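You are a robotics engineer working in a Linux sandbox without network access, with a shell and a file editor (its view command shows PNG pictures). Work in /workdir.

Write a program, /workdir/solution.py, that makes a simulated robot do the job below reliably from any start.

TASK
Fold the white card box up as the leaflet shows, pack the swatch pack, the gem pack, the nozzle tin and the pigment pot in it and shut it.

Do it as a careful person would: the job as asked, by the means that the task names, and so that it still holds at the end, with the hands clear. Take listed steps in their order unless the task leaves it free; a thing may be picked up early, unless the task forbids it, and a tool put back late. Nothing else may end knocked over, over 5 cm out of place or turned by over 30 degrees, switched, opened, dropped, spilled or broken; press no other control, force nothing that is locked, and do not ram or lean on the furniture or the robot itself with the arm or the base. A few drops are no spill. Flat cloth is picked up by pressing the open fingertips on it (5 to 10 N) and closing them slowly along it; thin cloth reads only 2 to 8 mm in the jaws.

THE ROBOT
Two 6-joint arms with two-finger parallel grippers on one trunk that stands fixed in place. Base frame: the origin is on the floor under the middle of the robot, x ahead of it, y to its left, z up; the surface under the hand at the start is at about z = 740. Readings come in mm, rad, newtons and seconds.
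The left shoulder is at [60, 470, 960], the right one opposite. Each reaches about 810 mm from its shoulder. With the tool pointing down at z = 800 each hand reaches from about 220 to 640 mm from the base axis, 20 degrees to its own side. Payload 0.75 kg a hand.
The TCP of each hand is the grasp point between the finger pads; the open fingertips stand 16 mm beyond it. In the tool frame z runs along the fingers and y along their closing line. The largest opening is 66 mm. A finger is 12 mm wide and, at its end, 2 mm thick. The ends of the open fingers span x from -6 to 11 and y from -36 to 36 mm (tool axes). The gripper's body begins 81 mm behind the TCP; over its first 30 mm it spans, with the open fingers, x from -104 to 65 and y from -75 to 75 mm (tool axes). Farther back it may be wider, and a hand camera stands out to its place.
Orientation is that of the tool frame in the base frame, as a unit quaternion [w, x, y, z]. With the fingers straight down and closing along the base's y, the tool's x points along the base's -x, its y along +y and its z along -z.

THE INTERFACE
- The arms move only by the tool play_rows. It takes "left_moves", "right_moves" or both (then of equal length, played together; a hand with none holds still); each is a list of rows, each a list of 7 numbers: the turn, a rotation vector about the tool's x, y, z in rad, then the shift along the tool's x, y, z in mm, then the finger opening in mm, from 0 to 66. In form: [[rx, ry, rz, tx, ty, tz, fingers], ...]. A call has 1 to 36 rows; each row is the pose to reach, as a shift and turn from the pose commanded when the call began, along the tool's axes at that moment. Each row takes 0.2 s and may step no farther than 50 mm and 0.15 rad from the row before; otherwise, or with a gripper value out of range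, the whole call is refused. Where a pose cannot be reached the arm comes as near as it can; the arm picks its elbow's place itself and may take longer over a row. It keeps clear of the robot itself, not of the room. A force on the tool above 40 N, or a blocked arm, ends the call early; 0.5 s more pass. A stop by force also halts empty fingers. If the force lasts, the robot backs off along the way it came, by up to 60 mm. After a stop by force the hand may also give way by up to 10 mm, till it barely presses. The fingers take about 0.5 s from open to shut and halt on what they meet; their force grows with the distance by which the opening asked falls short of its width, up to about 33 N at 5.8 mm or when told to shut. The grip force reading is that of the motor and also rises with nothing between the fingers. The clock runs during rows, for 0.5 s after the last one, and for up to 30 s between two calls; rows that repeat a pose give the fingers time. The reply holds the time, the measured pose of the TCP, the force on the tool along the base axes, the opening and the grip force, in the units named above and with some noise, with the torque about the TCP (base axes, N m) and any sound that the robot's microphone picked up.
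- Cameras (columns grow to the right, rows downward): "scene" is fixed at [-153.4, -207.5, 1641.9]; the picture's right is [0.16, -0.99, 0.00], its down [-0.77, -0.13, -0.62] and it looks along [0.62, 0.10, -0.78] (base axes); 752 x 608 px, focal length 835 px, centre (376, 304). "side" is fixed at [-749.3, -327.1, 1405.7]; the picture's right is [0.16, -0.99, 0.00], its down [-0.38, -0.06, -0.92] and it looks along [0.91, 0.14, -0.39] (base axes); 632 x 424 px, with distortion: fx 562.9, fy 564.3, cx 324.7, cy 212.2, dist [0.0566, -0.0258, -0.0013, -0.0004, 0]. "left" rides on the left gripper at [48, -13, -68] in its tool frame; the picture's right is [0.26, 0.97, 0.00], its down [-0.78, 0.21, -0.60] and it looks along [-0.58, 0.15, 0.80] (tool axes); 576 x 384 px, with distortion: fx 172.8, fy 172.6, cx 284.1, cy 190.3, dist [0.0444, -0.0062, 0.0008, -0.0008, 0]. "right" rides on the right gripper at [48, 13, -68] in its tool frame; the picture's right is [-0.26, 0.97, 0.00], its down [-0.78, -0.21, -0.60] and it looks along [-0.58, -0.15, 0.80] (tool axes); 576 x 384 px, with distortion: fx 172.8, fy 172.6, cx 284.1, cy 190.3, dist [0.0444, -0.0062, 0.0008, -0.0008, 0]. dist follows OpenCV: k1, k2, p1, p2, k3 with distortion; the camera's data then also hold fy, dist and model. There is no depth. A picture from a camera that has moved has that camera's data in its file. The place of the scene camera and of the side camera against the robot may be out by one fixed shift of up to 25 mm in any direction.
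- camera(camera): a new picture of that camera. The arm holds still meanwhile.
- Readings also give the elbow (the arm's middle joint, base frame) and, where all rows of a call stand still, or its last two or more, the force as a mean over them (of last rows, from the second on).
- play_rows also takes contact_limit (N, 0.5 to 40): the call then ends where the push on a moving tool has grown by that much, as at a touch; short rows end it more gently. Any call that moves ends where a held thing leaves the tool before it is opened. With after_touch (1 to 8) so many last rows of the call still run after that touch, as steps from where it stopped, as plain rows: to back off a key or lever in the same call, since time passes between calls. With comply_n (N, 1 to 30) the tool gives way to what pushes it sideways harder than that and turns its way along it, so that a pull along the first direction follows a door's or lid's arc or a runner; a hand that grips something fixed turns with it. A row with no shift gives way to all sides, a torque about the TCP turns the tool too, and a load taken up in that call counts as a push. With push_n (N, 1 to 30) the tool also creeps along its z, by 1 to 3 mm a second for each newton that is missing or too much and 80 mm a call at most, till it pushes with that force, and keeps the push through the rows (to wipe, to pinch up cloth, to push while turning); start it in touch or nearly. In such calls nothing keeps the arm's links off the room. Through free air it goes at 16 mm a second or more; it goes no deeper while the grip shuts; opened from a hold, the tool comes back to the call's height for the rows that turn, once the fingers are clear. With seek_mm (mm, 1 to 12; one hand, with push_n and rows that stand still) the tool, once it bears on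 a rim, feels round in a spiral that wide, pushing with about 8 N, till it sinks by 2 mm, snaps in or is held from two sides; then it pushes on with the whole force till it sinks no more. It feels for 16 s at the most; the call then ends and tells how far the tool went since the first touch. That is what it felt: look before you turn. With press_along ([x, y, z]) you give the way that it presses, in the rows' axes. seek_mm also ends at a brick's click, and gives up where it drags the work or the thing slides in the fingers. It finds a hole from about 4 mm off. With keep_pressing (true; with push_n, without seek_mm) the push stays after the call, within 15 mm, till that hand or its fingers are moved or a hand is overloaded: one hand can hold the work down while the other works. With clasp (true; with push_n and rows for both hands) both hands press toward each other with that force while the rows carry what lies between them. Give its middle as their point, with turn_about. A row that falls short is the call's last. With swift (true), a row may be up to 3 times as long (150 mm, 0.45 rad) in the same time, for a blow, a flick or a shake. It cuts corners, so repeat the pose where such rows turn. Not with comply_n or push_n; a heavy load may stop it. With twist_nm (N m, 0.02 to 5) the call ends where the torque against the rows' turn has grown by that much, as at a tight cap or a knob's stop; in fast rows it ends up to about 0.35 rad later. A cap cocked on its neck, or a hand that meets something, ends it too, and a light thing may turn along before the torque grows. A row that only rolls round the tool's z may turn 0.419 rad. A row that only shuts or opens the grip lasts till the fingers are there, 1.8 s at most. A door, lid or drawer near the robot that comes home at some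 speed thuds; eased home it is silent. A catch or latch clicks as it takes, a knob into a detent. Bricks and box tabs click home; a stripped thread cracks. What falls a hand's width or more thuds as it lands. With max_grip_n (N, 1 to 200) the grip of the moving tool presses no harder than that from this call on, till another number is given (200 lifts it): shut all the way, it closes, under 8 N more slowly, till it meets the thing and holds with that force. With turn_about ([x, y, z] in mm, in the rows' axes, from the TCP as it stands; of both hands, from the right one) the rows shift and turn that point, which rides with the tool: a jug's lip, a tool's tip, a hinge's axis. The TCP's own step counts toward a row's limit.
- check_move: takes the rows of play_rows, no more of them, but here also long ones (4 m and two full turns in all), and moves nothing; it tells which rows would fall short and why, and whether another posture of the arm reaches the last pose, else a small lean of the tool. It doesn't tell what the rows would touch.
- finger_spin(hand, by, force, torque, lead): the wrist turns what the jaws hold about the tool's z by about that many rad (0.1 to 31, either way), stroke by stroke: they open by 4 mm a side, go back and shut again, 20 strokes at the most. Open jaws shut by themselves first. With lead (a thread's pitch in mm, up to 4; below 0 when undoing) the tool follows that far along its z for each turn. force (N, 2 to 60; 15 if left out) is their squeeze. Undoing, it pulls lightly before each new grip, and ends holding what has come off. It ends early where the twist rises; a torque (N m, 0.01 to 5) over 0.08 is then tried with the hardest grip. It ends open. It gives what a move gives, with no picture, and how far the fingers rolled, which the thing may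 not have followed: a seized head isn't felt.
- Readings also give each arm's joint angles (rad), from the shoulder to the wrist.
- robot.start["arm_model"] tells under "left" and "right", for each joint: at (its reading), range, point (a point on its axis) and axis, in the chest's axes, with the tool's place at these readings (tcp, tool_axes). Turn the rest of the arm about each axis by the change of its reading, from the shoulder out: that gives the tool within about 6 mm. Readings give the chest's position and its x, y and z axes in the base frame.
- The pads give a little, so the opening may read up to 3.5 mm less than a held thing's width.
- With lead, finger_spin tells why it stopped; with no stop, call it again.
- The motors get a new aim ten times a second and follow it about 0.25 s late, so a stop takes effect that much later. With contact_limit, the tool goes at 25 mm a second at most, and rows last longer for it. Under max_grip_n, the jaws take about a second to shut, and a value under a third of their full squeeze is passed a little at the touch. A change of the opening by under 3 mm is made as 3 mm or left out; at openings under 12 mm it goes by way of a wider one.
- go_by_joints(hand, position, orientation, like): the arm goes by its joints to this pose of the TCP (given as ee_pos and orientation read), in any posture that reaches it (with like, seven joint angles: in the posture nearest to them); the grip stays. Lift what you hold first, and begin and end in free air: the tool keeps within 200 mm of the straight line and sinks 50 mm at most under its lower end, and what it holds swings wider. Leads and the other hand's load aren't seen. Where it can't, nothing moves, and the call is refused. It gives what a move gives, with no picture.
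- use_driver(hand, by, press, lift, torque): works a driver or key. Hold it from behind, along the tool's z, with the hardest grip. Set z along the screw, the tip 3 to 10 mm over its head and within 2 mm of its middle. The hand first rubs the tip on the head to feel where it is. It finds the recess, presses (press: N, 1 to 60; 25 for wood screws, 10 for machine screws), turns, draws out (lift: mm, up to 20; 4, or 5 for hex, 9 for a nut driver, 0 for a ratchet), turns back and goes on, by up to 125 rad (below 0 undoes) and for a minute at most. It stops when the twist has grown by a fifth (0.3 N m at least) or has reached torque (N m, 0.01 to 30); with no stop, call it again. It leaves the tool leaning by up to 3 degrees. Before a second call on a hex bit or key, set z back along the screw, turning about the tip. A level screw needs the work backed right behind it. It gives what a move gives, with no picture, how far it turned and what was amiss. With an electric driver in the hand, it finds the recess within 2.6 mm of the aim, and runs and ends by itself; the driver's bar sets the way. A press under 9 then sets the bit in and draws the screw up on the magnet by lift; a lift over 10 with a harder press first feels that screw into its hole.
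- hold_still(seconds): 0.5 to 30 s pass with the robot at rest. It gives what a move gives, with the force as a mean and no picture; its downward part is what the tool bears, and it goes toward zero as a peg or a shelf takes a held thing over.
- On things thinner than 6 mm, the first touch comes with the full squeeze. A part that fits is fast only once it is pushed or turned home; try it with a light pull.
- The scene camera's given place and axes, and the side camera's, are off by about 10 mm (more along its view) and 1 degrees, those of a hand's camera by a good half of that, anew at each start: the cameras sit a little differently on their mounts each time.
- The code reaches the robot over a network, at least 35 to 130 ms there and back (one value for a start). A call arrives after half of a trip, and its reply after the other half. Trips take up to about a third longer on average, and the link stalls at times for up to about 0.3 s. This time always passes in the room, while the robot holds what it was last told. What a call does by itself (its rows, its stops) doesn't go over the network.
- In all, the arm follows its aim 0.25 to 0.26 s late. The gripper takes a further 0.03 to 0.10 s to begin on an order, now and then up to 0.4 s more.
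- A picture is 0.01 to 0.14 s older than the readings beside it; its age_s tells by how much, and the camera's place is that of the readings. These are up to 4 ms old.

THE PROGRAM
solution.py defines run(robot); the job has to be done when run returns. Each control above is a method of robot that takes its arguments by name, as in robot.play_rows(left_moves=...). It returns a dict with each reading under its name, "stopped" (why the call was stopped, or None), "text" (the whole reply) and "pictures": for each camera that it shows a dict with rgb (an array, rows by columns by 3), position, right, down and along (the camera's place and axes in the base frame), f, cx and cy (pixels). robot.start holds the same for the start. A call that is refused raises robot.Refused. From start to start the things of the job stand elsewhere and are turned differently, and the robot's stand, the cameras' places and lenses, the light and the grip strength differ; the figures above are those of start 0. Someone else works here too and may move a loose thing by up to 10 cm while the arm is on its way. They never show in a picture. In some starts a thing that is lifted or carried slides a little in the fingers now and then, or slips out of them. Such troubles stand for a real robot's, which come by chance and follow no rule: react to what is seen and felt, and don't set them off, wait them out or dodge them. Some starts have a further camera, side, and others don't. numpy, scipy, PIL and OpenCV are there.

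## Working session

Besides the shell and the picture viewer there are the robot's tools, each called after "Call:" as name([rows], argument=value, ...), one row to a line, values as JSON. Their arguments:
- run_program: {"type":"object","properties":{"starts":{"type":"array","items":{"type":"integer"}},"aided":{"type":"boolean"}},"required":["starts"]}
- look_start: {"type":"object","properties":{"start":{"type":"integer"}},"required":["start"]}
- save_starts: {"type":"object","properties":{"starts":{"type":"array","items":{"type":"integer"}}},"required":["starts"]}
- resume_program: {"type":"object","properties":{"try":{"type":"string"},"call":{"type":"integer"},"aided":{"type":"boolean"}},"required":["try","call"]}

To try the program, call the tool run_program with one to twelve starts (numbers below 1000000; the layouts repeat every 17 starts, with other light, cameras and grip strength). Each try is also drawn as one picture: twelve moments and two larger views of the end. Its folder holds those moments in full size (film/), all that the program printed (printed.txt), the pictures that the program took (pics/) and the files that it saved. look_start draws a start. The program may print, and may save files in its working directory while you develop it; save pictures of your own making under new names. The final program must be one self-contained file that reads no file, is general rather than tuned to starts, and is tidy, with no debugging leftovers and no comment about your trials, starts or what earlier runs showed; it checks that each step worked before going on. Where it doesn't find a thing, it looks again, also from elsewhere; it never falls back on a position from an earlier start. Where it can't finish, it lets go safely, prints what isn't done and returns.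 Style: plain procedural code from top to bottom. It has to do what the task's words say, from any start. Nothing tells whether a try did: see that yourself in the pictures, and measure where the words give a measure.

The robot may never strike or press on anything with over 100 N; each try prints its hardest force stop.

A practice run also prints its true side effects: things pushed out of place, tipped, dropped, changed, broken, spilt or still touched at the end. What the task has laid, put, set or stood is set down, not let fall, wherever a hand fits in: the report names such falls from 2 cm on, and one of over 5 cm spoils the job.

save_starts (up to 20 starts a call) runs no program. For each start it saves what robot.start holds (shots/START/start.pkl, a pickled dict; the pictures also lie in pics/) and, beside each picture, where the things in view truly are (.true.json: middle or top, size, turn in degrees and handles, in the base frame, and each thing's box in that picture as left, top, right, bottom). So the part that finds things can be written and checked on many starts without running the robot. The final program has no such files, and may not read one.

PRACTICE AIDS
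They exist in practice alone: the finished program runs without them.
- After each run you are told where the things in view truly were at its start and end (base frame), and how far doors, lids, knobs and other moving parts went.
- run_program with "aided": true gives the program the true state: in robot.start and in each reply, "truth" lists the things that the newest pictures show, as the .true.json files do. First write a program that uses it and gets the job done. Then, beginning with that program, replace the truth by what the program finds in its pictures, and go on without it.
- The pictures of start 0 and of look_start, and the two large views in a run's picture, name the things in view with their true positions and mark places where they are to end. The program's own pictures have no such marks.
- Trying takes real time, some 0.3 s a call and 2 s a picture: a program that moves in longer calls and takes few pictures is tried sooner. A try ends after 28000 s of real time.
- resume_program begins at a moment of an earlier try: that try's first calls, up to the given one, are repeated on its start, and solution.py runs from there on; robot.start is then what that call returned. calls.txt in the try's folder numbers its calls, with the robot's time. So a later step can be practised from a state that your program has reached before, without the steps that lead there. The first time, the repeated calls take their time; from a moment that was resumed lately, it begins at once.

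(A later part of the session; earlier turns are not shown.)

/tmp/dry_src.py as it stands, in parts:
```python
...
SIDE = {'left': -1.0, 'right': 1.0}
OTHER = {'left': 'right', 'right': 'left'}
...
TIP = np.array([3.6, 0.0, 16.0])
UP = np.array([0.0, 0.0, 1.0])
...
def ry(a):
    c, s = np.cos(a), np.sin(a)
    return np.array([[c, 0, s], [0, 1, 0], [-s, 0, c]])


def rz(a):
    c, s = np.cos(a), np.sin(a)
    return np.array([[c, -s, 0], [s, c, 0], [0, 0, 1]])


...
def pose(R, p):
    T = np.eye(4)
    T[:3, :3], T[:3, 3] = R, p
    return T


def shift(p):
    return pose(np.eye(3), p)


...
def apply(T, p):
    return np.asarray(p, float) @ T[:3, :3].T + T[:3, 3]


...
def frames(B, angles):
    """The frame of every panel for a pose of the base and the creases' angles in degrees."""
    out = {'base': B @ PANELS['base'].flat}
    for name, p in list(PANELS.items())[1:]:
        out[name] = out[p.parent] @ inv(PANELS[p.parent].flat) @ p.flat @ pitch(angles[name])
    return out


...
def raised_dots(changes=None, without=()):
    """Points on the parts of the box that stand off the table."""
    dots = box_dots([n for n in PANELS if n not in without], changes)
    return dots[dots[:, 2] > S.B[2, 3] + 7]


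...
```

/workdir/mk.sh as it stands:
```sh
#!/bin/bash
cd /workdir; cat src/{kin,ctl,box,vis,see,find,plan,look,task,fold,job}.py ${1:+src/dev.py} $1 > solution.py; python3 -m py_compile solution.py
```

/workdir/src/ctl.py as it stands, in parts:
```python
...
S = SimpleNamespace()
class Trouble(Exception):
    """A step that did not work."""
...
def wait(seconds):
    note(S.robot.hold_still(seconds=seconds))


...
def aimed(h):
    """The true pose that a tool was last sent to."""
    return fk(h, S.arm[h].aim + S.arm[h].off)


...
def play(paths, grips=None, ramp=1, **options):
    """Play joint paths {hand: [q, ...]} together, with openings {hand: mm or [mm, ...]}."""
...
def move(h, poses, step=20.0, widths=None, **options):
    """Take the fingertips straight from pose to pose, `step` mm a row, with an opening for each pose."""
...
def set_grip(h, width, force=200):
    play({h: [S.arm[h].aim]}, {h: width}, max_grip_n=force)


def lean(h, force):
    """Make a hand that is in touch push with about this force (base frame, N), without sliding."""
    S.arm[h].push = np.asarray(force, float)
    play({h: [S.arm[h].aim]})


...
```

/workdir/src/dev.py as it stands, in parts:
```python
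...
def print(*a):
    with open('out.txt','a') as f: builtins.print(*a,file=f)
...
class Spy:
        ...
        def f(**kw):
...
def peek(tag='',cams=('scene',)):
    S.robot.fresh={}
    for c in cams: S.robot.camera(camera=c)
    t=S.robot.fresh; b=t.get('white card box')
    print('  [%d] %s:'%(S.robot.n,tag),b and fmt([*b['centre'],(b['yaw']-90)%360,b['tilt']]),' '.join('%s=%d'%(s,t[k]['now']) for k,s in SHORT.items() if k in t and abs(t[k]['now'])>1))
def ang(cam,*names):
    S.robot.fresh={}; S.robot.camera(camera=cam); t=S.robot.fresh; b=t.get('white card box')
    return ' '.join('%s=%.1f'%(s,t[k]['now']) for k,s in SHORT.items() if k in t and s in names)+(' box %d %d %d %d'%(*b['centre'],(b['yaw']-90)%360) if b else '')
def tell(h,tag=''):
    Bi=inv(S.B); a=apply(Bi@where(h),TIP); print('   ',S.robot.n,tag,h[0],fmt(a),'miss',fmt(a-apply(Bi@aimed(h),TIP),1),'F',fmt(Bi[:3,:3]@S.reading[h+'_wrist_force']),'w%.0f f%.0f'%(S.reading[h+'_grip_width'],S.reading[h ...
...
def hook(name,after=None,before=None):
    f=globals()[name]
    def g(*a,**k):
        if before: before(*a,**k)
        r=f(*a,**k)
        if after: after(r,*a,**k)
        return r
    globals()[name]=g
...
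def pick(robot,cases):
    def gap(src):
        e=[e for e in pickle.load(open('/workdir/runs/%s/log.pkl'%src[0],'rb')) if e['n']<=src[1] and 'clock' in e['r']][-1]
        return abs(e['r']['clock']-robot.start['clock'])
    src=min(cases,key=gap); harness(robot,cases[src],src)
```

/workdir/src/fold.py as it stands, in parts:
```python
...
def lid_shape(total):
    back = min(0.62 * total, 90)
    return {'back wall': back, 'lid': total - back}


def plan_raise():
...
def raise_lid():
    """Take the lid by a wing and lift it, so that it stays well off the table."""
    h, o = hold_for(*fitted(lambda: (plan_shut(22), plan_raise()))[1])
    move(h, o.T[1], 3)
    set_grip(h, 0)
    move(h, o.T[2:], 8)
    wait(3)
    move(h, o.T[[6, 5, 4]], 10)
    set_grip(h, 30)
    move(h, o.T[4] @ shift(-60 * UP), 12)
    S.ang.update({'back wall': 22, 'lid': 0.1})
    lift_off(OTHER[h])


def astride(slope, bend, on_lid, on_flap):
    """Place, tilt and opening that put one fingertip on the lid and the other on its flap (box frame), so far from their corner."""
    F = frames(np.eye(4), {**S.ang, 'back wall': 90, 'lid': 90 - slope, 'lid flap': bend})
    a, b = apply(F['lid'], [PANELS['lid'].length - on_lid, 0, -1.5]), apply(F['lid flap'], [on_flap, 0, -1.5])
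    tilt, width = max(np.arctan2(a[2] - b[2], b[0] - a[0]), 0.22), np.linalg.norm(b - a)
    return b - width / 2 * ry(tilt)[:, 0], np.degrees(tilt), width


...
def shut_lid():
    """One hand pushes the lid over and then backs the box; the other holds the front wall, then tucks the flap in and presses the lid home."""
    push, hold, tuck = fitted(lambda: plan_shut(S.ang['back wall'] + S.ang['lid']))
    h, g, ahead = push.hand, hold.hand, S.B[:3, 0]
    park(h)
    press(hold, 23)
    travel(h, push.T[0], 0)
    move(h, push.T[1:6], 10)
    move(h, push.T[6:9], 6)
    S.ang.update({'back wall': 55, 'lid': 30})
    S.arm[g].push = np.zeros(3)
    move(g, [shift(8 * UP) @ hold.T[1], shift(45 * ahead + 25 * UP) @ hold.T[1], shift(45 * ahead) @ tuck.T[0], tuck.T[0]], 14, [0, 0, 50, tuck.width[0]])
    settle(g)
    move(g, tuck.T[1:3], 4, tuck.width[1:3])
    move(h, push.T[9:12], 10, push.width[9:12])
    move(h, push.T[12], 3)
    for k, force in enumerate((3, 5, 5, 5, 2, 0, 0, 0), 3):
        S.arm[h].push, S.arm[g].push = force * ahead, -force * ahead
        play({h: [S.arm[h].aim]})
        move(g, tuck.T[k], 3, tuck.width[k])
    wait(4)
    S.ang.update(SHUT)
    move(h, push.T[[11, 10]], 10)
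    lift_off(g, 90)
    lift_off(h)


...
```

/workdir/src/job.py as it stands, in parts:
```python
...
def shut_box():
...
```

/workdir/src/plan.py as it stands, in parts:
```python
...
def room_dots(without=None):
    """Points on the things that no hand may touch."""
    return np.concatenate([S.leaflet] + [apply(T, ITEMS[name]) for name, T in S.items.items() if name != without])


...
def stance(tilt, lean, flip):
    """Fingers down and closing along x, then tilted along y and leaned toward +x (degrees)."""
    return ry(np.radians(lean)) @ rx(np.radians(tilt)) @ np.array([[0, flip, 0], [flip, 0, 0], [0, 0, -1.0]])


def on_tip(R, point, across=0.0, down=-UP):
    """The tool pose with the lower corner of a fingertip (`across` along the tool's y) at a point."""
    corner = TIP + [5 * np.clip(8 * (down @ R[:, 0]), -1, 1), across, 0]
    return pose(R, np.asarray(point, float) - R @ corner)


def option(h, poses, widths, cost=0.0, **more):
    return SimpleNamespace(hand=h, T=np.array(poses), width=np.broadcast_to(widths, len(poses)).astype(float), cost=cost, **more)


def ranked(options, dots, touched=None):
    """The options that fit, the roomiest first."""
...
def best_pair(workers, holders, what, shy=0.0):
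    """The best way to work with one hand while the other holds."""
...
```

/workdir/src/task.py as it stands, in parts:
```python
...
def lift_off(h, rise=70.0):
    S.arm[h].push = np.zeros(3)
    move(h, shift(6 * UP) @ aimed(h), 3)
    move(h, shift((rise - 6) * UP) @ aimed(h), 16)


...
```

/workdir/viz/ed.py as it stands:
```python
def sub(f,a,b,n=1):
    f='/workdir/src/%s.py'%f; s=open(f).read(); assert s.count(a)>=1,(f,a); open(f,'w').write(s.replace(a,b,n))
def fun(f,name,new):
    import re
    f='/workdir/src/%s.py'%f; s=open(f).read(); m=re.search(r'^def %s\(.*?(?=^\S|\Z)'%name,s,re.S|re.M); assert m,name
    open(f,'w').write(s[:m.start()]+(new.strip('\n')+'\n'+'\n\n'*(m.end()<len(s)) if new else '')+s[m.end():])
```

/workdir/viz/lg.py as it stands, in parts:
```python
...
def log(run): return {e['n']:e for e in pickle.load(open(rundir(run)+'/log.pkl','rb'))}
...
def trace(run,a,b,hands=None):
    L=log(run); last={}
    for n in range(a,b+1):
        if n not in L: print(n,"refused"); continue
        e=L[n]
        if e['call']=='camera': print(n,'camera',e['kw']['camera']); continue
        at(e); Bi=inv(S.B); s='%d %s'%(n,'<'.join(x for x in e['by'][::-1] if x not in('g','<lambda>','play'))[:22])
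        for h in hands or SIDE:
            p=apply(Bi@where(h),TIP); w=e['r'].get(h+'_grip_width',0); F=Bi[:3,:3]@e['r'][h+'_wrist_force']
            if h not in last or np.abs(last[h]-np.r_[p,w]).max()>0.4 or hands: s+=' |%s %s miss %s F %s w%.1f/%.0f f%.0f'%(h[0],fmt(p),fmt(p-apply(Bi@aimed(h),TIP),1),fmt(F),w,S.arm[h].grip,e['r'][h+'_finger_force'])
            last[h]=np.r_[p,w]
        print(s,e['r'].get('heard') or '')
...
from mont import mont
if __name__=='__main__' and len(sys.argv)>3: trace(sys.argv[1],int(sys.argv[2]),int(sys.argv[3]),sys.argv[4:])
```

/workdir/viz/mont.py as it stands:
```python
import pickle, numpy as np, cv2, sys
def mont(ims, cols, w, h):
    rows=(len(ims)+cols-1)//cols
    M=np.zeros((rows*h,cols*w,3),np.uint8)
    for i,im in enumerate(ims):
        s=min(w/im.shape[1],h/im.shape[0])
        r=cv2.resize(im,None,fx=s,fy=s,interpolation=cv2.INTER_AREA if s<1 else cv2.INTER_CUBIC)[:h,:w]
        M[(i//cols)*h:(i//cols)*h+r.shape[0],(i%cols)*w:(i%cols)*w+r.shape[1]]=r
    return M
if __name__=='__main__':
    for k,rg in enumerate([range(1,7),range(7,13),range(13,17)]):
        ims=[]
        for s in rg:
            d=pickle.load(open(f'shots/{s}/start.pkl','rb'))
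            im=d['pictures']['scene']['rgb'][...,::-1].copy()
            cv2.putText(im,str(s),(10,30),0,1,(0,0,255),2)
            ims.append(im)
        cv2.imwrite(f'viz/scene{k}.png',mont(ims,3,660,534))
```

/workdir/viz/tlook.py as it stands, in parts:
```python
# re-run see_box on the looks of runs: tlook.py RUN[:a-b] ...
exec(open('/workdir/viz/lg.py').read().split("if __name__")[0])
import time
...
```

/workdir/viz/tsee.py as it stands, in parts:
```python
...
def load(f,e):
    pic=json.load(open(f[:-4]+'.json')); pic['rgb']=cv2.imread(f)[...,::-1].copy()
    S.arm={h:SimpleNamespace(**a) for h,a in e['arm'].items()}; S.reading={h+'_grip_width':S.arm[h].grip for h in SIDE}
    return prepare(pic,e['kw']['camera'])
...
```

```bash
cd /workdir && cat > /tmp/e4.py <<'EOF'
exec(open('/workdir/viz/ed.py').read())
sub('fold',"(plan_shut(22), plan_raise())","(plan_shut(22, 0), plan_raise())")
fun('fold','plan_shut','''
def plan_push(back, lid):
    """Ways to push the lid over from these angles, and then to back the box; a lid that is creased already is pushed by its hinge."""
    if lid > 36:
        path = [({'back wall': a}, 10, gap) for a, gap in zip([back] * 3 + list(np.linspace(back, 90, 6)), (45, 45, 20, 6, 0, 0, 0, 0, 0))]
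    else:
        path = [(lid_shape(total) if total > back + lid else {'back wall': back}, r, gap) for total, r, gap in
                ((0, 170, 34), (0, 170, 34), (0, 125, 34), (55, 120, 6), (75, 110, 0), (95, 75, 0), (115, 55, 0), (130, 55, 0), (143, 55, 0))]
    spots = [apply(frames(S.B, {**S.ang, **shape})['lid'], [r, 0, -1.5 - gap]) for shape, r, gap in path]
    spots = [spots[0] + 100 * UP] + spots[1:] + list(apply(S.B, [(-80, 0, 95), (-98, 0, 68), (-92, 0, 43), (-81.6, 0, 43)]))
    shapes, options = [shape for shape, _, _ in path + path[-1:] * 4], []
    for h, tilt, flip in product(SIDE, (45, 55), (1, -1)):
        turns = [S.B[:3, :3] @ ry(-np.radians(tilt if k < 5 else 55)) @ rz(np.pi / 2) @ stance(0, 0, flip) for k in range(len(spots))]
        options.append(option(h, [pose(R, p - R @ TIP) for R, p in zip(turns, spots)], [0] * 10 + [25, 50, 50]))
    return ranked(options, [np.concatenate([raised_dots(a, without=('lid', 'lid flap', 'back wall')), room_dots()]) for a in shapes],
                  [raised_dots(a) for a in shapes])


def plan_shut(back, lid):
    """One hand's push on the lid, the other's hold on the front wall meanwhile, and its tuck of the flap (the last pose lets the flap go)."""
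    def on_lid(slope, tilt, width):
        rear = apply(frames(np.eye(4), {**S.ang, 'back wall': 90, 'lid': 90 - slope})['lid'], [125, 0, -1.5])
        return rear + width / 2 * ry(np.radians(tilt))[:, 0], tilt, width
    holders, tucks, rest = [], [], S.ang['lid flap']
    for h, way, flip in product(SIDE, (-20, 0, 20), (1, -1)):
        T = S.B @ on_tip(rz(np.radians(way)) @ stance(0, 40, flip), [74, 0, 56.5])
        holders.append(option(h, [shift(50 * UP) @ T, T], 0, abs(way) / 40))
    push, hold = best_pair(plan_push(back, lid), ranked(holders, room_dots()), 'shut the lid')
    rows = [astride(*r) for r in ((44, rest, 18, 32), (32, rest, 18, 32), (31, 90, 18, 32), (28, 108, 18, 31), (19, 108, 18, 30), (13.5, 106, 18, 26))]
    rows += [on_lid(*r) for r in ((13, 30, 36), (12, 16, 48), (6, 10, 48), (0, 10, 48), (32, 6, 66))]
    for flip, tilt in product((1, -1), (-15, 0, 15)):
        poses = [S.B @ pose(stance(tilt, t, flip), p - stance(tilt, t, flip) @ TIP) for p, t, _ in rows]
        tucks.append(option(hold.hand, [poses[0] @ shift(-40 * UP)] + poses, [r[2] for r in rows[:1] + rows], abs(tilt) / 20))
    return push, hold, best_pair(ranked(tucks, room_dots()), [option(push.hand, push.T[8:9], 0, score=0)], 'tuck the flap')[0]


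def tuck_flap(tuck):
    """Bend the flap in and lower the lid; jaws that stay too wide are on the flap's edge, and take it anew."""
    g, h, ahead = tuck.hand, OTHER[tuck.hand], S.B[:3, 0]
    for _ in range(3):
        for k, force in enumerate((3, 5, 5, 5, 2, 0, 0, 0), 3):
            S.arm[h].push, S.arm[g].push = force * ahead, -force * ahead
            play({h: [S.arm[h].aim]})
            move(g, tuck.T[k], 3, tuck.width[k])
            if k < 7 and S.reading[g + '_grip_width'] > tuck.width[k] + 6:
                break
        else:
            return
        S.arm[h].push, S.arm[g].push = np.zeros(3), np.zeros(3)
        play({h: [S.arm[h].aim]})
        move(g, tuck.T[[-1, 2]], 4, tuck.width[[-1, 2]])
    raise Trouble('the flap does not go in')
''')
sub('fold',"plan_shut(S.ang['back wall'] + S.ang['lid']))","plan_shut(S.ang['back wall'], S.ang['lid']))")
sub('fold',"""    for k, force in enumerate((3, 5, 5, 5, 2, 0, 0, 0), 3):
        S.arm[h].push, S.arm[g].push = force * ahead, -force * ahead
        play({h: [S.arm[h].aim]})
        move(g, tuck.T[k], 3, tuck.width[k])
    wait(4)
""","""    tuck_flap(tuck)
    wait(4)
""")
sub('fold',"""    move(h, push.T[6:9], 6)
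""","""    move(h, push.T[6:9], 6)
    lean(h, -5 * UP * (S.ang['lid'] > 36))
""")
sub('fold',"""    move(h, push.T[9:12], 10, push.width[9:12])
""","""    S.arm[h].push = np.zeros(3)
    move(h, push.T[9:12], 10, push.width[9:12])
""")
EOF
python3 /tmp/e4.py
cat > src/expB.py <<'EOF'
def shut_test():
    S.k=0
    def after(r,h,*a,**k):
        if S.ang['back wall']==55 or S.k>=99: tell(h,ang(h,'bw','lid','flap'))
    plain=move
    def bad(h,poses,step=20.0,widths=None,**k):
        if step==3 and np.ndim(poses)==2 and widths is not None and S.ang['back wall']==55:
            S.k+=1
            if S.k==3:
                print('   inject'); plain(h,aimed(h),3,58); wait(1)
            if S.k==7:
                print('   abort'); S.k=99; raise Trouble('test')
        plain(h,poses,step,widths,**k)
    globals()['move']=bad
    hook('move',after)
    shut_box(); peek('end')
def run(robot): pick(robot,{('061_start1',736):shut_test})
EOF
./mk.sh src/expB.py
```

```text
(no output)
```

Call:
resume_program(try="061_start1", call=736, aided=true)

```text
start 1: the program ran to its end; ended at 1804 s after 182 calls; force stops 0; side effects: none; picture: runs/063_start1/film.png
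truly, at the start (base frame, mm): white card box middle [295.0, -124.0, 741.0], turned 122.0 degrees; swatch pack middle [549.0, 33.0, 750.0], turned -81.0 degrees; white card box inside top [294.0, -125.0, 743.0], turned 122.0 degrees; gem pack middle [694.0, 204.0, 750.0], turned -44.0 degrees; nozzle tin middle [624.0, 91.0, 750.0], turned 75.0 degrees; pigment pot middle [484.0, 101.0, 751.0], turned -91.0 degrees; white card box front wall middle [383.0, -69.0, 741.0], turned to -0.0 degrees (shut 90.0, open 0.0); white card box left side middle [356.0, -220.0, 741.0], turned to -0.0 degrees (shut 90.0, open 0.0); white card box wall top middle [408.0, -53.0, 741.0], turned to -0.0 degrees (shut 90.0, open 0.0); white card box left front ear middle [442.0, -165.0, 741.0], turned to -0.0 degrees (shut 90.0, open 0.0); white card box back wall middle [208.0, -179.0, 741.0], turned to -0.0 degrees (shut 90.0, open 0.0); white card box right side middle [235.0, -28.0, 741.0], turned to -0.0 degrees (shut 90.0, open 0.0); white card box inner wall middle [433.0, -38.0, 741.0], turned to -0.0 degrees (shut 90.0, open 0.0); white card box left back ear middle [269.0, -274.0, 741.0], turned to 0.0 degrees (shut 90.0, open 0.0); white card box right front ear middle [322.0, 26.0, 741.0], turned to -0.0 degrees (shut 90.0, open 0.0); white card box right back ear middle [148.0, -83.0, 741.0], turned to 0.0 degrees (shut 90.0, open 0.0)
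truly, at the end (base frame, mm): white card box middle [420.0, 37.0, 741.0], turned 168.0 degrees; swatch pack middle [379.0, 19.0, 753.0], turned -103.0 degrees; white card box inside top [420.0, 35.0, 743.0], turned 168.0 degrees; gem pack middle [443.0, -1.0, 753.0], turned -103.0 degrees; nozzle tin middle [455.0, 65.0, 753.0], turned -5.0 degrees; pigment pot middle [398.0, 83.0, 754.0], turned -100.0 degrees; white card box wall top middle [436.0, 109.0, 795.0], turned to 78.4 degrees (shut 90.0, open 0.0); white card box lid flap middle [434.0, 100.0, 771.0], turned to 86.8 degrees (shut 90.0, open 0.0); white card box lid middle [419.0, 30.0, 794.0], turned to 93.0 degrees (shut 90.0, open 0.0); white card box inner wall middle [435.0, 105.0, 770.0], turned to 100.6 degrees (shut 90.0, open 0.0); white card box front wall middle [437.0, 112.0, 768.0], turned to 89.6 degrees (shut 90.0, open 0.0); white card box right lid wing middle [339.0, 51.0, 773.0], turned to 88.5 degrees (shut 90.0, open 0.0); white card box right side middle [336.0, 55.0, 768.0], turned to 89.4 degrees (shut 90.0, open 0.0); white card box left lid wing middle [499.0, 15.0, 773.0], turned to 91.0 degrees (shut 90.0, open 0.0); white card box right back ear middle [348.0, -23.0, 768.0], turned to 89.5 degrees (shut 90.0, open 0.0); white card box left side middle [505.0, 18.0, 768.0], turned to 89.4 degrees (shut 90.0, open 0.0)
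truly, parts that move: white card box front wall turns from 90 (shut) to 0 (open) degrees: -0 at the start, -0 to 90.5 on the way, 89.6 at the end; white card box left side turns from 90 (shut) to 0 (open) degrees: -0 at the start, -0 to 89.4 on the way, 89.4 at the end; white card box wall top turns from 90 (shut) to 0 (open) degrees: -0 at the start, -0 to 78.5 on the way, 78.4 at the end; white card box left front ear turns from 90 (shut) to 0 (open) degrees: -0 at the start, -0 to 90.8 on the way, 89.6 at the end; white card box back wall turns from 90 (shut) to 0 (open) degrees: -0 at the start, -0 to 90.5 on the way, 87.5 at the end; white card box right side turns from 90 (shut) to 0 (open) degrees: -0 at the start, -0 to 89.4 on the way, 89.4 at the end; white card box inner wall turns from 90 (shut) to 0 (open) degrees: -0 at the start, -0 to 100.6 on the way, 100.6 at the end; white card box left back ear turns from 90 (shut) to 0 (open) degrees: 0 at the start, 0 to 90.1 on the way, 89.6 at the end
 S-=89 B+=89 fw=89 top=78 in=100 lid=93 W+=88 W-=91 flap=86
```

```bash
cd /workdir && cat runs/063_start1/out.txt | cut -c1-170
```

```text
from ('061_start1', 736) step 8
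  [736] shut_lid 
    751 bw=90.5 lid=50.3 flap=63.1 box 412 24 741 78 l 44,-2,191 miss 0.3,-1.5,1.4 F 5,8,-2 w46 f0
    754 bw=90.5 lid=53.5 flap=67.9 box 412 24 741 78 l 50,-2,128 miss -1.3,-1.6,6.9 F -3,-2,2 w46 f0
    756 bw=90.5 lid=53.8 flap=67.9 box 412 24 741 78 r -92,3,46 miss 0.2,3.1,3.4 F -2,2,2 w50 f0
    758 bw=90.5 lid=53.9 flap=67.9 box 412 24 741 78 r -81,3,45 miss 0.2,3.2,1.7 F -4,2,2 w50 f0
    761 bw=88.9 lid=59.1 flap=92.8 box 412 24 741 78 l 46,-0,113 miss -0.6,-0.5,2.1 F -3,-7,1 w40 f1
    764 bw=90.3 lid=59.8 flap=113.9 box 411 24 741 78 l 45,0,106 miss 0.0,0.3,2.6 F 2,-3,2 w32 f1
   inject
    769 bw=90.5 lid=59.2 flap=70.8 box 412 26 741 78 l 43,1,97 miss -7.5,1.5,13.3 F -1,0,8 w43 f27
    772 bw=90.5 lid=44.2 flap=73.3 box 415 32 741 78 l 45,-0,133 miss -6.3,-0.3,11.9 F -6,-6,5 w56 f27
    775 bw=86.9 lid=48.6 flap=92.7 box 415 32 741 78 l 38,-1,126 miss -8.8,-0.9,14.7 F -4,-7,6 w49 f27
    778 bw=90.5 lid=41.9 flap=85.1 box 417 37 741 78 l 45,-0,133 miss -6.4,-0.3,12.5 F -7,-4,7 w55 f26
    781 bw=90.0 lid=42.1 flap=106.3 box 417 37 741 78 l 37,-1,129 miss -9.1,-0.8,18.1 F -4,-5,7 w46 f25
    785 bw=83.9 lid=58.7 flap=25.0 box 419 27 741 77 l 55,-5,134 miss 3.7,-4.8,13.3 F -1,-4,0 w43 f3
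Trying again: the flap does not go in
    788 bw=85.8 lid=54.2 flap=34.1 box 419 27 741 77 r -75,-3,64 miss 5.0,-1.8,13.3 F 3,-2,-4 w60 f0
    791 bw=84.1 lid=55.8 flap=33.2 box 419 27 741 77 r -77,-1,119 miss 2.8,1.0,11.2 F 1,-1,-2 w60 f0
    look[799] n2 417,27,77 err -2,-1,0 S+=89/89 S-=89/89 F-=89/90 B+=83/85 B-=88/89 fw=90/90 top=86/78 in=93/101 bw=46/45 lid=30/32 W+=88/89 W-=94/91 flap=46/46
  [799] shut_lid 
    811 bw=90.4 lid=51.8 flap=45.6 box 419 29 741 78 l 45,-1,198 miss 1.4,-1.2,-0.5 F 4,7,-2 w47 f0
    816 bw=90.4 lid=55.9 flap=53.5 box 420 29 741 78 l 53,1,130 miss 0.3,0.6,0.3 F -4,-7,-0 w47 f0
    818 bw=90.1 lid=55.9 flap=53.5 box 420 29 741 78 r -91,0,46 miss 1.1,0.5,2.8 F -4,3,3 w50 f0
    820 bw=90.0 lid=55.9 flap=53.5 box 420 29 741 78 r -81,1,45 miss 0.6,1.3,2.3 F -3,2,2 w50 f0
    823 bw=90.4 lid=56.6 flap=99.0 box 420 30 741 77 l 44,-0,112 miss -2.2,-0.0,1.1 F -0,-6,1 w39 f1
   abort
Trying again: test
    827 bw=89.8 lid=57.3 flap=98.5 box 420 31 741 77 r -78,3,54 miss 1.3,1.5,1.7 F 3,-3,-4 w60 f0
    829 bw=89.5 lid=57.5 flap=98.2 box 420 31 741 77 r -79,5,108 miss -0.1,3.5,-0.4 F 1,0,-4 w60 f0
    look[837] n2 417,29,78 err -2,-2,1 top=86/78 in=93/101 flap=55/57
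  [837] shut_lid 
    842 bw=45.0 box 419 31 741 77 l 74,1,65 miss -0.4,1.1,0.4 F 0,-1,2 w0 f22
    844 bw=45.0 box 419 31 741 77 l 73,2,57 miss -0.7,1.8,1.8 F 3,2,5 w0 f22
    848 bw=60.8 lid=35.8 flap=56.7 box 419 31 741 77 r -98,1,123 miss 0.8,0.8,1.0 F -3,3,2 w0 f21
    850 bw=90.5 lid=50.9 flap=56.7 box 419 31 741 77 r -35,0,91 miss -0.1,0.4,2.3 F -6,2,1 w0 f22
    853 bw=90.3 lid=51.5 flap=56.7 box 420 32 741 77 l 44,-1,195 miss 0.2,-0.7,1.4 F 5,6,-2 w47 f0
    855 bw=90.4 lid=57.9 flap=57.3 box 420 32 741 77 l 52,-1,124 miss -0.3,-1.2,-0.3 F -3,-5,1 w47 f0
    857 bw=90.4 lid=57.9 flap=57.3 box 420 32 741 77 r -93,2,44 miss -0.9,2.2,1.0 F -3,2,3 w50 f0
    859 bw=90.4 lid=57.9 flap=57.3 box 420 32 741 77 r -81,2,44 miss 1.1,2.4,1.4 F -2,3,2 w50 f0
    862 bw=90.5 lid=57.1 flap=95.6 box 420 33 741 77 l 46,-1,114 miss -0.6,-1.3,3.4 F -1,-7,0 w39 f1
    865 bw=90.5 lid=59.2 flap=117.2 box 420 35 741 77 l 44,-0,107 miss -0.9,-0.2,4.1 F 3,-2,4 w33 f0
    868 bw=90.4 lid=67.7 flap=122.2 box 419 36 741 78 l 48,2,87 miss -2.2,1.6,3.1 F 1,1,3 w31 f2
    871 bw=90.5 lid=74.0 flap=121.2 box 419 36 741 78 l 52,2,75 miss -1.2,2.3,1.6 F 2,1,4 w30 f2
    874 bw=90.2 lid=74.3 flap=98.0 box 420 36 741 78 l 58,0,79 miss -2.8,0.2,3.5 F 0,2,-3 w34 f0
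    877 bw=89.5 lid=75.7 flap=97.2 box 420 37 741 78 l 65,-1,79 miss -3.6,-1.1,3.3 F 1,7,2 w48 f1
    880 bw=90.2 lid=82.2 flap=95.9 box 420 37 741 78 l 69,-1,67 miss -2.0,-1.0,2.1 F 4,7,2 w48 f0
    883 bw=90.3 lid=88.9 flap=91.2 box 420 37 741 78 l 70,-1,53 miss -1.9,-1.1,1.4 F -2,-1,3 w48 f0
    886 bw=90.3 lid=89.9 flap=90.4 box 420 37 741 78 r -96,3,69 miss 1.8,2.8,0.5 F 3,-2,-4 w50 f0
    888 bw=87.5 lid=90.0 flap=89.4 box 420 37 741 78 l 73,-2,58 miss 0.5,-2.0,-0.1 F -0,1,-3 w48 f0
    890 bw=87.5 lid=90.0 flap=89.4 box 420 37 741 78 l 74,-1,143 miss 1.6,-0.9,0.5 F -0,1,-3 w48 f0
    892 bw=87.5 lid=90.0 flap=89.4 box 420 37 741 78 r -97,2,74 miss 0.7,1.8,-0.3 F 3,-3,-4 w50 f0
    894 bw=87.5 lid=90.0 flap=89.4 box 420 37 741 78 r -99,-1,140 miss -0.6,-0.9,1.9 F -1,0,-4 w50 f0
    look[899] n2 417,27,78 err -3,-10,-0 top=86/78 in=93/101 lid=81/90 W+=79/88 flap=69/89
  [899] press_lid 
    902 lid=90.0 flap=89.4 box 420 37 741 78 l 43,20,93 miss 0.1,0.5,0.8 F -0,-2,2 w0 f21
    904 lid=90.0 flap=89.4 box 420 37 741 78 l 42,22,78 miss -1.3,2.4,0.3 F -0,1,1 w0 f22
    906 lid=90.0 flap=89.4 box 420 37 741 78 l 42,22,64 miss -0.9,1.7,0.3 F -1,-0,2 w0 f22
    908 lid=92.4 flap=87.4 box 420 37 741 78 l 42,21,57 miss -0.8,1.1,1.6 F -0,-0,4 w0 f22
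    911 lid=93.0 flap=86.8 box 420 37 741 78 l 42,20,61 miss -1.5,0.4,-0.1 F -0,1,-3 w0 f21
    913 lid=93.0 flap=86.8 box 420 37 741 78 l 41,20,146 miss -1.8,0.5,1.4 F 1,1,-3 w0 f22
    look[917] n2 421,34,78 err 1,-3,-0 B+=76/90 top=86/78 in=93/101 W+=80/88 flap=75/87
  [918] end: 420,37,741,78,0 S+=89 S-=89 B+=89 fw=89 top=78 in=100 lid=93 W+=88 W-=91 flap=86
```

```bash
cd /workdir && python3 - <<'EOF'
exec(open('/workdir/viz/lg.py').read().split("if __name__")[0])
import collections
C=collections.Counter(); ex={}
for d in sorted(glob.glob('/workdir/runs/06*/log.pkl')):
    for e in pickle.load(open(d,'rb')):
        s=e['r'].get('stopped')
        if s:
            k=(re.sub(r'\d+','N',s)[:400],'<'.join(x for x in e['by'][::-1] if x not in('g','<lambda>','play','move','bad'))[:30]); C[k]+=1; ex[k]=(d.split('/')[-2],e['n'])
for k,v in C.most_common(): print(v,ex[k],k)
EOF
python3 viz/lg.py 063_start1 762 776 | cut -c1-200
```

```text
6 ('061_start14', 465) ('stopped in row N (left hand): the force on the tool passed its limit at N N (the readings are from after the stop); the commanded pose is now the measured one', 'lock_front<attempt')
2 ('061_start1', 876) ('stopped in row N (right hand): the force on the tool passed its limit at N N (the readings are from after the stop); the commanded pose is now the measured one', 'shut_lid<attempt')
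1 ('060_start3', 42) ('stopped in row N (left hand): the held thing left the tool; the commanded pose is now the measured one', 'swing<travel<carry_item')
1 ('061_start1', 766) ('stopped in row N (left hand): the held thing left the tool; the commanded pose is now the measured one', 'shut_lid<attempt')
1 ('061_start1', 831) ('stopped in row N (left hand): the held thing left the tool; the commanded pose is now the measured one', 'shut_lid<attempt<shut_box')
1 ('061_start3', 143) ('stopped in row N (left hand): the force on the tool passed its limit at N N (the readings are from after the stop); the commanded pose is now the measured one', 'nip_up<work')
1 ('063_start1', 783) ('stopped in row N (left hand): the held thing left the tool; the commanded pose is now the measured one', 'tuck_flap')
1 ('063_start1', 789) ('stopped in row N (left hand): the held thing left the tool; the commanded pose is now the measured one', 'lift_off')
762 tuck_flap<shut_lid<att |l 46,-1,113 miss -0.4,-0.5,2.2 F -2,-7,-1 w40.4/39 f0 |r -79,3,46 miss 2.3,3.0,2.7 F -4,2,3 w50.4/50 f0 
763 move<bad<tuck_flap |l 45,0,106 miss 0.0,0.3,2.6 F 2,-3,2 w32.4/33 f1 |r -79,3,46 miss 2.9,3.1,2.9 F -4,2,2 w50.4/50 f0 
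764 camera left
765 tuck_flap<shut_lid<att 
766 move<bad<tuck_flap |l 45,0,106 miss -0.0,0.2,2.9 F 0,-1,1 w58.4/58 f0 
767 wait<bad<tuck_flap<shu 
768 move<bad<tuck_flap |l 43,1,97 miss -7.5,1.5,13.3 F -1,0,8 w43.2/32 f27 |r -78,4,46 miss 4.1,3.6,3.1 F -2,0,2 w50.4/50 f0 
769 camera left
770 tuck_flap<shut_lid<att |l 43,2,96 miss -7.3,1.6,12.5 F -1,-1,7 w43.2/32 f28 |r -80,3,45 miss 2.0,2.5,1.6 F -2,2,2 w50.4/50 f0 
771 move<bad<tuck_flap |l 45,-0,133 miss -6.3,-0.3,11.9 F -6,-6,5 w56.0/45 f27 |r -79,2,44 miss 2.3,1.9,1.5 F -2,3,2 w50.4/50 f0 
772 camera left
773 tuck_flap<shut_lid<att |r -79,2,44 miss 2.2,2.4,1.2 F -2,2,2 w50.4/50 f0 
774 move<bad<tuck_flap |l 38,-1,126 miss -8.8,-0.9,14.7 F -4,-7,6 w49.2/39 f27 
775 camera left
776 tuck_flap<shut_lid<att |r -79,1,45 miss 2.6,0.6,2.2 F 0,1,1 w50.4/50 f0 
```

```bash
cd /workdir && cat > /tmp/e5.py <<'EOF'
exec(open('/workdir/viz/ed.py').read())
sub('fold',"""        move(g, tuck.T[[-1, 2]], 4, tuck.width[[-1, 2]])
""","""        set_grip(g, 60)
        move(g, tuck.T[-1], 4, tuck.width[-1])
        move(g, tuck.T[2], 3, tuck.width[2])
""")
EOF
python3 /tmp/e5.py
cat > src/expB.py <<'EOF'
def shut_test():
    S.k=0
    def after(r,h,*a,**k):
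        if S.ang['back wall']==55 and S.k>1 or S.k>=99: tell(h,ang(h,'bw','lid','flap'))
    plain=move
    def bad(h,poses,step=20.0,widths=None,**k):
        if step==3 and np.ndim(poses)==2 and widths is not None and S.ang['back wall']==55:
            S.k+=1
            if S.k==3:
                print('   inject'); plain(h,aimed(h),3,58); wait(1)
            if S.k==8:
                print('   abort'); S.k=99; wait(3); raise Trouble('test')
        plain(h,poses,step,widths,**k)
    globals()['move']=bad
    hook('move',after)
    shut_box(); peek('end')
def run(robot): pick(robot,{('061_start1',736):shut_test})
EOF
./mk.sh src/expB.py
```

```text
(no output)
```

Call:
resume_program(try="061_start1", call=736, aided=true)

```text
start 1: the program ran to its end; ended at 1748 s after 148 calls; force stops 0; side effects: none; picture: runs/064_start1/film.png
truly, at the start (base frame, mm): white card box middle [295.0, -124.0, 741.0], turned 122.0 degrees; swatch pack middle [549.0, 33.0, 750.0], turned -81.0 degrees; white card box inside top [294.0, -125.0, 743.0], turned 122.0 degrees; gem pack middle [694.0, 204.0, 750.0], turned -44.0 degrees; nozzle tin middle [624.0, 91.0, 750.0], turned 75.0 degrees; pigment pot middle [484.0, 101.0, 751.0], turned -91.0 degrees; white card box front wall middle [383.0, -69.0, 741.0], turned to -0.0 degrees (shut 90.0, open 0.0); white card box left side middle [356.0, -220.0, 741.0], turned to -0.0 degrees (shut 90.0, open 0.0); white card box wall top middle [408.0, -53.0, 741.0], turned to -0.0 degrees (shut 90.0, open 0.0); white card box left front ear middle [442.0, -165.0, 741.0], turned to -0.0 degrees (shut 90.0, open 0.0); white card box back wall middle [208.0, -179.0, 741.0], turned to -0.0 degrees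 (shut 90.0, open 0.0); white card box right side middle [235.0, -28.0, 741.0], turned to -0.0 degrees (shut 90.0, open 0.0); white card box inner wall middle [433.0, -38.0, 741.0], turned to -0.0 degrees (shut 90.0, open 0.0); white card box left back ear middle [269.0, -274.0, 741.0], turned to 0.0 degrees (shut 90.0, open 0.0); white card box right front ear middle [322.0, 26.0, 741.0], turned to -0.0 degrees (shut 90.0, open 0.0); white card box right back ear middle [148.0, -83.0, 741.0], turned to 0.0 degrees (shut 90.0, open 0.0)
truly, at the end (base frame, mm): white card box middle [409.0, 37.0, 741.0], turned 169.0 degrees; swatch pack middle [369.0, 17.0, 753.0], turned -102.0 degrees; white card box inside top [409.0, 36.0, 743.0], turned 169.0 degrees; gem pack middle [433.0, -1.0, 753.0], turned -101.0 degrees; nozzle tin middle [442.0, 61.0, 753.0], turned -3.0 degrees; pigment pot middle [385.0, 77.0, 754.0], turned -99.0 degrees; white card box lid middle [408.0, 30.0, 794.0], turned to 93.1 degrees (shut 90.0, open 0.0); white card box wall top middle [424.0, 109.0, 795.0], turned to 78.4 degrees (shut 90.0, open 0.0); white card box lid flap middle [422.0, 101.0, 771.0], turned to 86.7 degrees (shut 90.0, open 0.0); white card box inner wall middle [423.0, 106.0, 770.0], turned to 100.7 degrees (shut 90.0, open 0.0); white card box front wall middle [424.0, 113.0, 768.0], turned to 89.6 degrees (shut 90.0, open 0.0); white card box right lid wing middle [328.0, 49.0, 773.0], turned to 88.5 degrees (shut 90.0, open 0.0); white card box left lid wing middle [489.0, 17.0, 773.0], turned to 91.0 degrees (shut 90.0, open 0.0); white card box right side middle [324.0, 54.0, 768.0], turned to 89.4 degrees (shut 90.0, open 0.0); white card box left side middle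 [494.0, 20.0, 768.0], turned to 89.4 degrees (shut 90.0, open 0.0); white card box back wall middle [394.0, -39.0, 768.0], turned to 87.7 degrees (shut 90.0, open 0.0)
truly, parts that move: white card box front wall turns from 90 (shut) to 0 (open) degrees: -0 at the start, -0 to 90.2 on the way, 89.6 at the end; white card box left side turns from 90 (shut) to 0 (open) degrees: -0 at the start, -0 to 89.4 on the way, 89.4 at the end; white card box wall top turns from 90 (shut) to 0 (open) degrees: -0 at the start, -0 to 78.4 on the way, 78.4 at the end; white card box left front ear turns from 90 (shut) to 0 (open) degrees: -0 at the start, -0 to 90.6 on the way, 89.6 at the end; white card box back wall turns from 90 (shut) to 0 (open) degrees: -0 at the start, -0 to 90.5 on the way, 87.7 at the end; white card box right side turns from 90 (shut) to 0 (open) degrees: -0 at the start, -0 to 89.4 on the way, 89.4 at the end; white card box inner wall turns from 90 (shut) to 0 (open) degrees: -0 at the start, -0 to 100.7 on the way, 100.7 at the end; white card box left back ear turns from 90 (shut) to 0 (open) degrees: 0 at the start, 0 to 90.1 on the way, 89.4 at the end
 S-=89 fw=89 top=78 in=100 bw=87 lid=93 W+=88 W-=91 flap=86
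```

```bash
cd /workdir && cat runs/064_start1/out.txt | cut -c1-130 | sed 's/ 741 / /; s/box //'
```

```text
from ('061_start1', 736) step 8
  [736] shut_lid 
    758 bw=89.6 lid=59.5 flap=115.1 411 25 78 l 43,-1,107 miss -1.2,-1.0,3.6 F 2,-1,3 w33 f2
   inject
    763 bw=90.5 lid=58.3 flap=71.7 411 26 78 l 41,1,98 miss -9.8,1.3,14.2 F -3,-0,8 w42 f27
    767 bw=90.3 lid=55.9 flap=65.8 411 26 78 l 60,-1,119 miss -1.2,-0.6,0.1 F 4,7,-0 w66 f0
    769 bw=88.3 lid=57.3 flap=71.8 412 27 78 l 52,-2,121 miss 0.7,-2.3,0.3 F -4,-8,0 w45 f0
    772 bw=88.1 lid=58.6 flap=100.8 411 27 78 l 45,-2,112 miss -1.9,-1.8,1.4 F -1,-7,0 w40 f0
    775 bw=88.3 lid=60.9 flap=119.1 411 27 78 l 42,-1,106 miss -2.5,-1.2,2.6 F 1,0,3 w33 f1
    778 bw=89.2 lid=69.2 flap=122.4 411 27 78 l 48,-0,87 miss -2.4,-0.5,2.9 F -0,-1,2 w31 f2
   abort
Trying again: test
    783 bw=89.6 lid=65.2 flap=111.0 411 27 78 l 51,1,91 miss 2.2,1.4,-1.1 F -0,-3,-3 w42 f1
    785 bw=89.6 lid=57.2 flap=106.0 411 27 78 l 50,-1,110 miss 1.7,-0.3,-0.6 F 1,1,-2 w42 f0
    788 bw=87.1 lid=59.5 flap=103.2 411 28 78 r -77,5,52 miss 0.2,1.7,1.5 F 3,-3,-4 w60 f0
    790 bw=85.0 lid=61.6 flap=100.6 411 28 78 r -76,5,109 miss 0.6,2.1,1.0 F 1,-1,-3 w60 f0
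    look[797] n2 406,30,79 err -3,2,-0 S+=89/89 S-=89/89 F+=89/90 B+=83/86 B-=88/90 top=86/78 bw=49/49 lid=38/39 W+=88/89 W-=102/9
  [797] shut_lid 
    802 bw=48.9 409 28 79 l 74,2,64 miss 0.3,2.2,-0.0 F -0,-1,2 w0 f21
    807 bw=48.9 409 28 79 l 75,2,55 miss 1.4,1.7,-0.2 F 0,-1,1 w0 f21
    811 bw=69.2 lid=38.7 409 28 742 79 r -98,2,62 miss -0.3,1.8,1.8 F -4,3,2 w0 f22
    813 bw=90.5 lid=41.5 flap=72.4 409 28 742 79 r -73,1,65 miss -1.1,0.7,1.3 F -7,3,4 w0 f21
    816 bw=90.5 lid=48.1 flap=72.4 409 29 79 l 43,-1,185 miss 0.6,-1.2,0.7 F 5,7,-2 w43 f0
    818 bw=89.9 lid=58.4 flap=72.3 409 29 79 l 50,-0,118 miss 1.2,-0.4,1.4 F -3,-5,-1 w43 f0
    820 bw=89.6 lid=58.6 flap=72.3 409 29 79 r -92,1,45 miss 0.4,1.5,2.1 F -4,2,3 w50 f0
    822 bw=89.9 lid=57.3 flap=72.3 410 32 742 79 r -81,2,44 miss 0.8,1.6,0.8 F -4,3,2 w50 f0
    825 bw=90.2 lid=58.3 flap=92.6 410 35 79 l 48,-1,113 miss 1.5,-0.9,2.1 F -2,-6,-0 w40 f0
    828 bw=89.9 lid=59.8 flap=116.7 410 36 79 l 44,-1,105 miss -0.5,-0.7,2.2 F 1,-0,2 w33 f1
    831 bw=90.2 lid=68.0 flap=119.0 410 36 79 l 50,-0,87 miss -1.0,-0.5,3.4 F 1,-1,3 w32 f1
    834 bw=90.4 lid=73.3 flap=118.9 410 36 79 l 52,-0,78 miss -1.0,-0.3,3.9 F 3,-1,4 w30 f2
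    837 bw=89.9 lid=74.9 flap=97.7 409 36 79 l 58,0,78 miss -2.1,0.3,2.4 F 0,0,-3 w37 f0
    840 bw=90.1 lid=75.8 flap=97.8 409 37 79 l 67,-1,78 miss -1.1,-0.6,2.7 F 3,5,0 w48 f0
    843 bw=90.3 lid=82.3 flap=95.9 409 37 79 l 71,-1,67 miss -0.1,-0.7,1.7 F 3,5,2 w48 f1
    846 bw=90.3 lid=88.6 flap=91.5 409 37 79 l 72,-0,54 miss 0.0,-0.5,1.8 F -2,-0,3 w48 f0
    849 bw=90.3 lid=89.6 flap=90.7 409 37 79 r -97,1,70 miss 1.1,1.4,2.0 F 4,-3,-4 w50 f0
    851 bw=87.4 lid=89.6 flap=89.6 409 37 79 l 73,-2,59 miss 1.0,-1.9,1.4 F -1,-1,-3 w48 f0
    853 bw=87.4 lid=89.6 flap=89.6 409 37 79 l 75,-2,142 miss 2.8,-2.2,-0.1 F -1,1,-3 w48 f0
    855 bw=87.4 lid=89.6 flap=89.6 409 37 79 r -98,2,74 miss -0.4,1.6,-0.1 F 2,-2,-4 w50 f0
    857 bw=87.4 lid=89.6 flap=89.6 409 37 79 r -98,-1,138 miss -0.0,-1.4,0.3 F -1,-0,-3 w50 f0
    look[862] n2 408,34,79 err -1,-3,0 F-=89/90 fw=90/90 top=86/78 in=93/101 lid=89/90 W+=77/89 W-=102/91 flap=69/90
  [862] press_lid 
    865 lid=89.6 flap=89.6 409 37 79 l 43,22,93 miss -0.2,2.1,1.3 F -1,-1,2 w0 f22
    868 lid=89.6 flap=89.6 409 37 79 l 42,19,77 miss -1.1,-1.5,-0.5 F -1,-1,2 w0 f22
    870 lid=89.6 flap=89.6 409 37 79 l 42,19,63 miss -1.0,-1.2,-0.6 F -1,-1,3 w0 f22
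    872 lid=92.6 flap=87.2 409 37 79 l 42,19,56 miss -0.6,-1.1,0.3 F 0,-2,4 w0 f22
    875 lid=93.1 flap=86.7 409 37 79 l 42,18,61 miss -1.2,-1.7,-0.8 F 1,1,-4 w0 f22
    877 lid=93.1 flap=86.7 409 37 79 l 42,20,146 miss -0.8,-0.5,0.1 F -0,1,-3 w0 f22
    look[883] n3 406,35,79 err -3,-2,0 top=86/78 in=93/101 lid=88/93 W+=77/88 W-=103/91 flap=73/87
  [884] end: 409,37,741,79,0 S+=89 S-=89 fw=89 top=78 in=100 bw=87 lid=93 W+=88 W-=91 flap=86
```

```bash
cd /workdir && python3 - <<'EOF'
exec(open('/workdir/viz/lg.py').read().split("if __name__")[0])
for run in ['060_start16','061_start1','061_start3','061_start5','061_start9','061_start12']:
    L=log(run); out=[]; last=None
    for n in sorted(L):
        for t in L[n]['r'].get('truth') or []:
            if 'wall top' in t['name'] and t['now']>60 and L[n]['call']=='camera' and (last is None or abs(t['now']-last)>0.8):
                last=t['now']; out.append('%d:%.1f(%s)'%(n,last,[x for x in L[n]['by'] if x not in('g','take','<lambda>')][0][:8]))
    print(run,' '.join(out))
EOF
```

```text
060_start16 436:85.7(steps) 560:80.6(fold_lid)
061_start1 459:83.6(steps) 631:78.4(fold_lid) 804:80.3(steps) 848:88.2(steps) 884:93.8(steps)
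061_start3 460:83.6(steps) 588:77.8(fold_lid)
061_start5 409:85.4(steps) 539:78.5(fold_lid)
061_start9 455:84.5(steps)
061_start12 582:87.9(steps) 703:80.6(fold_lid)
```

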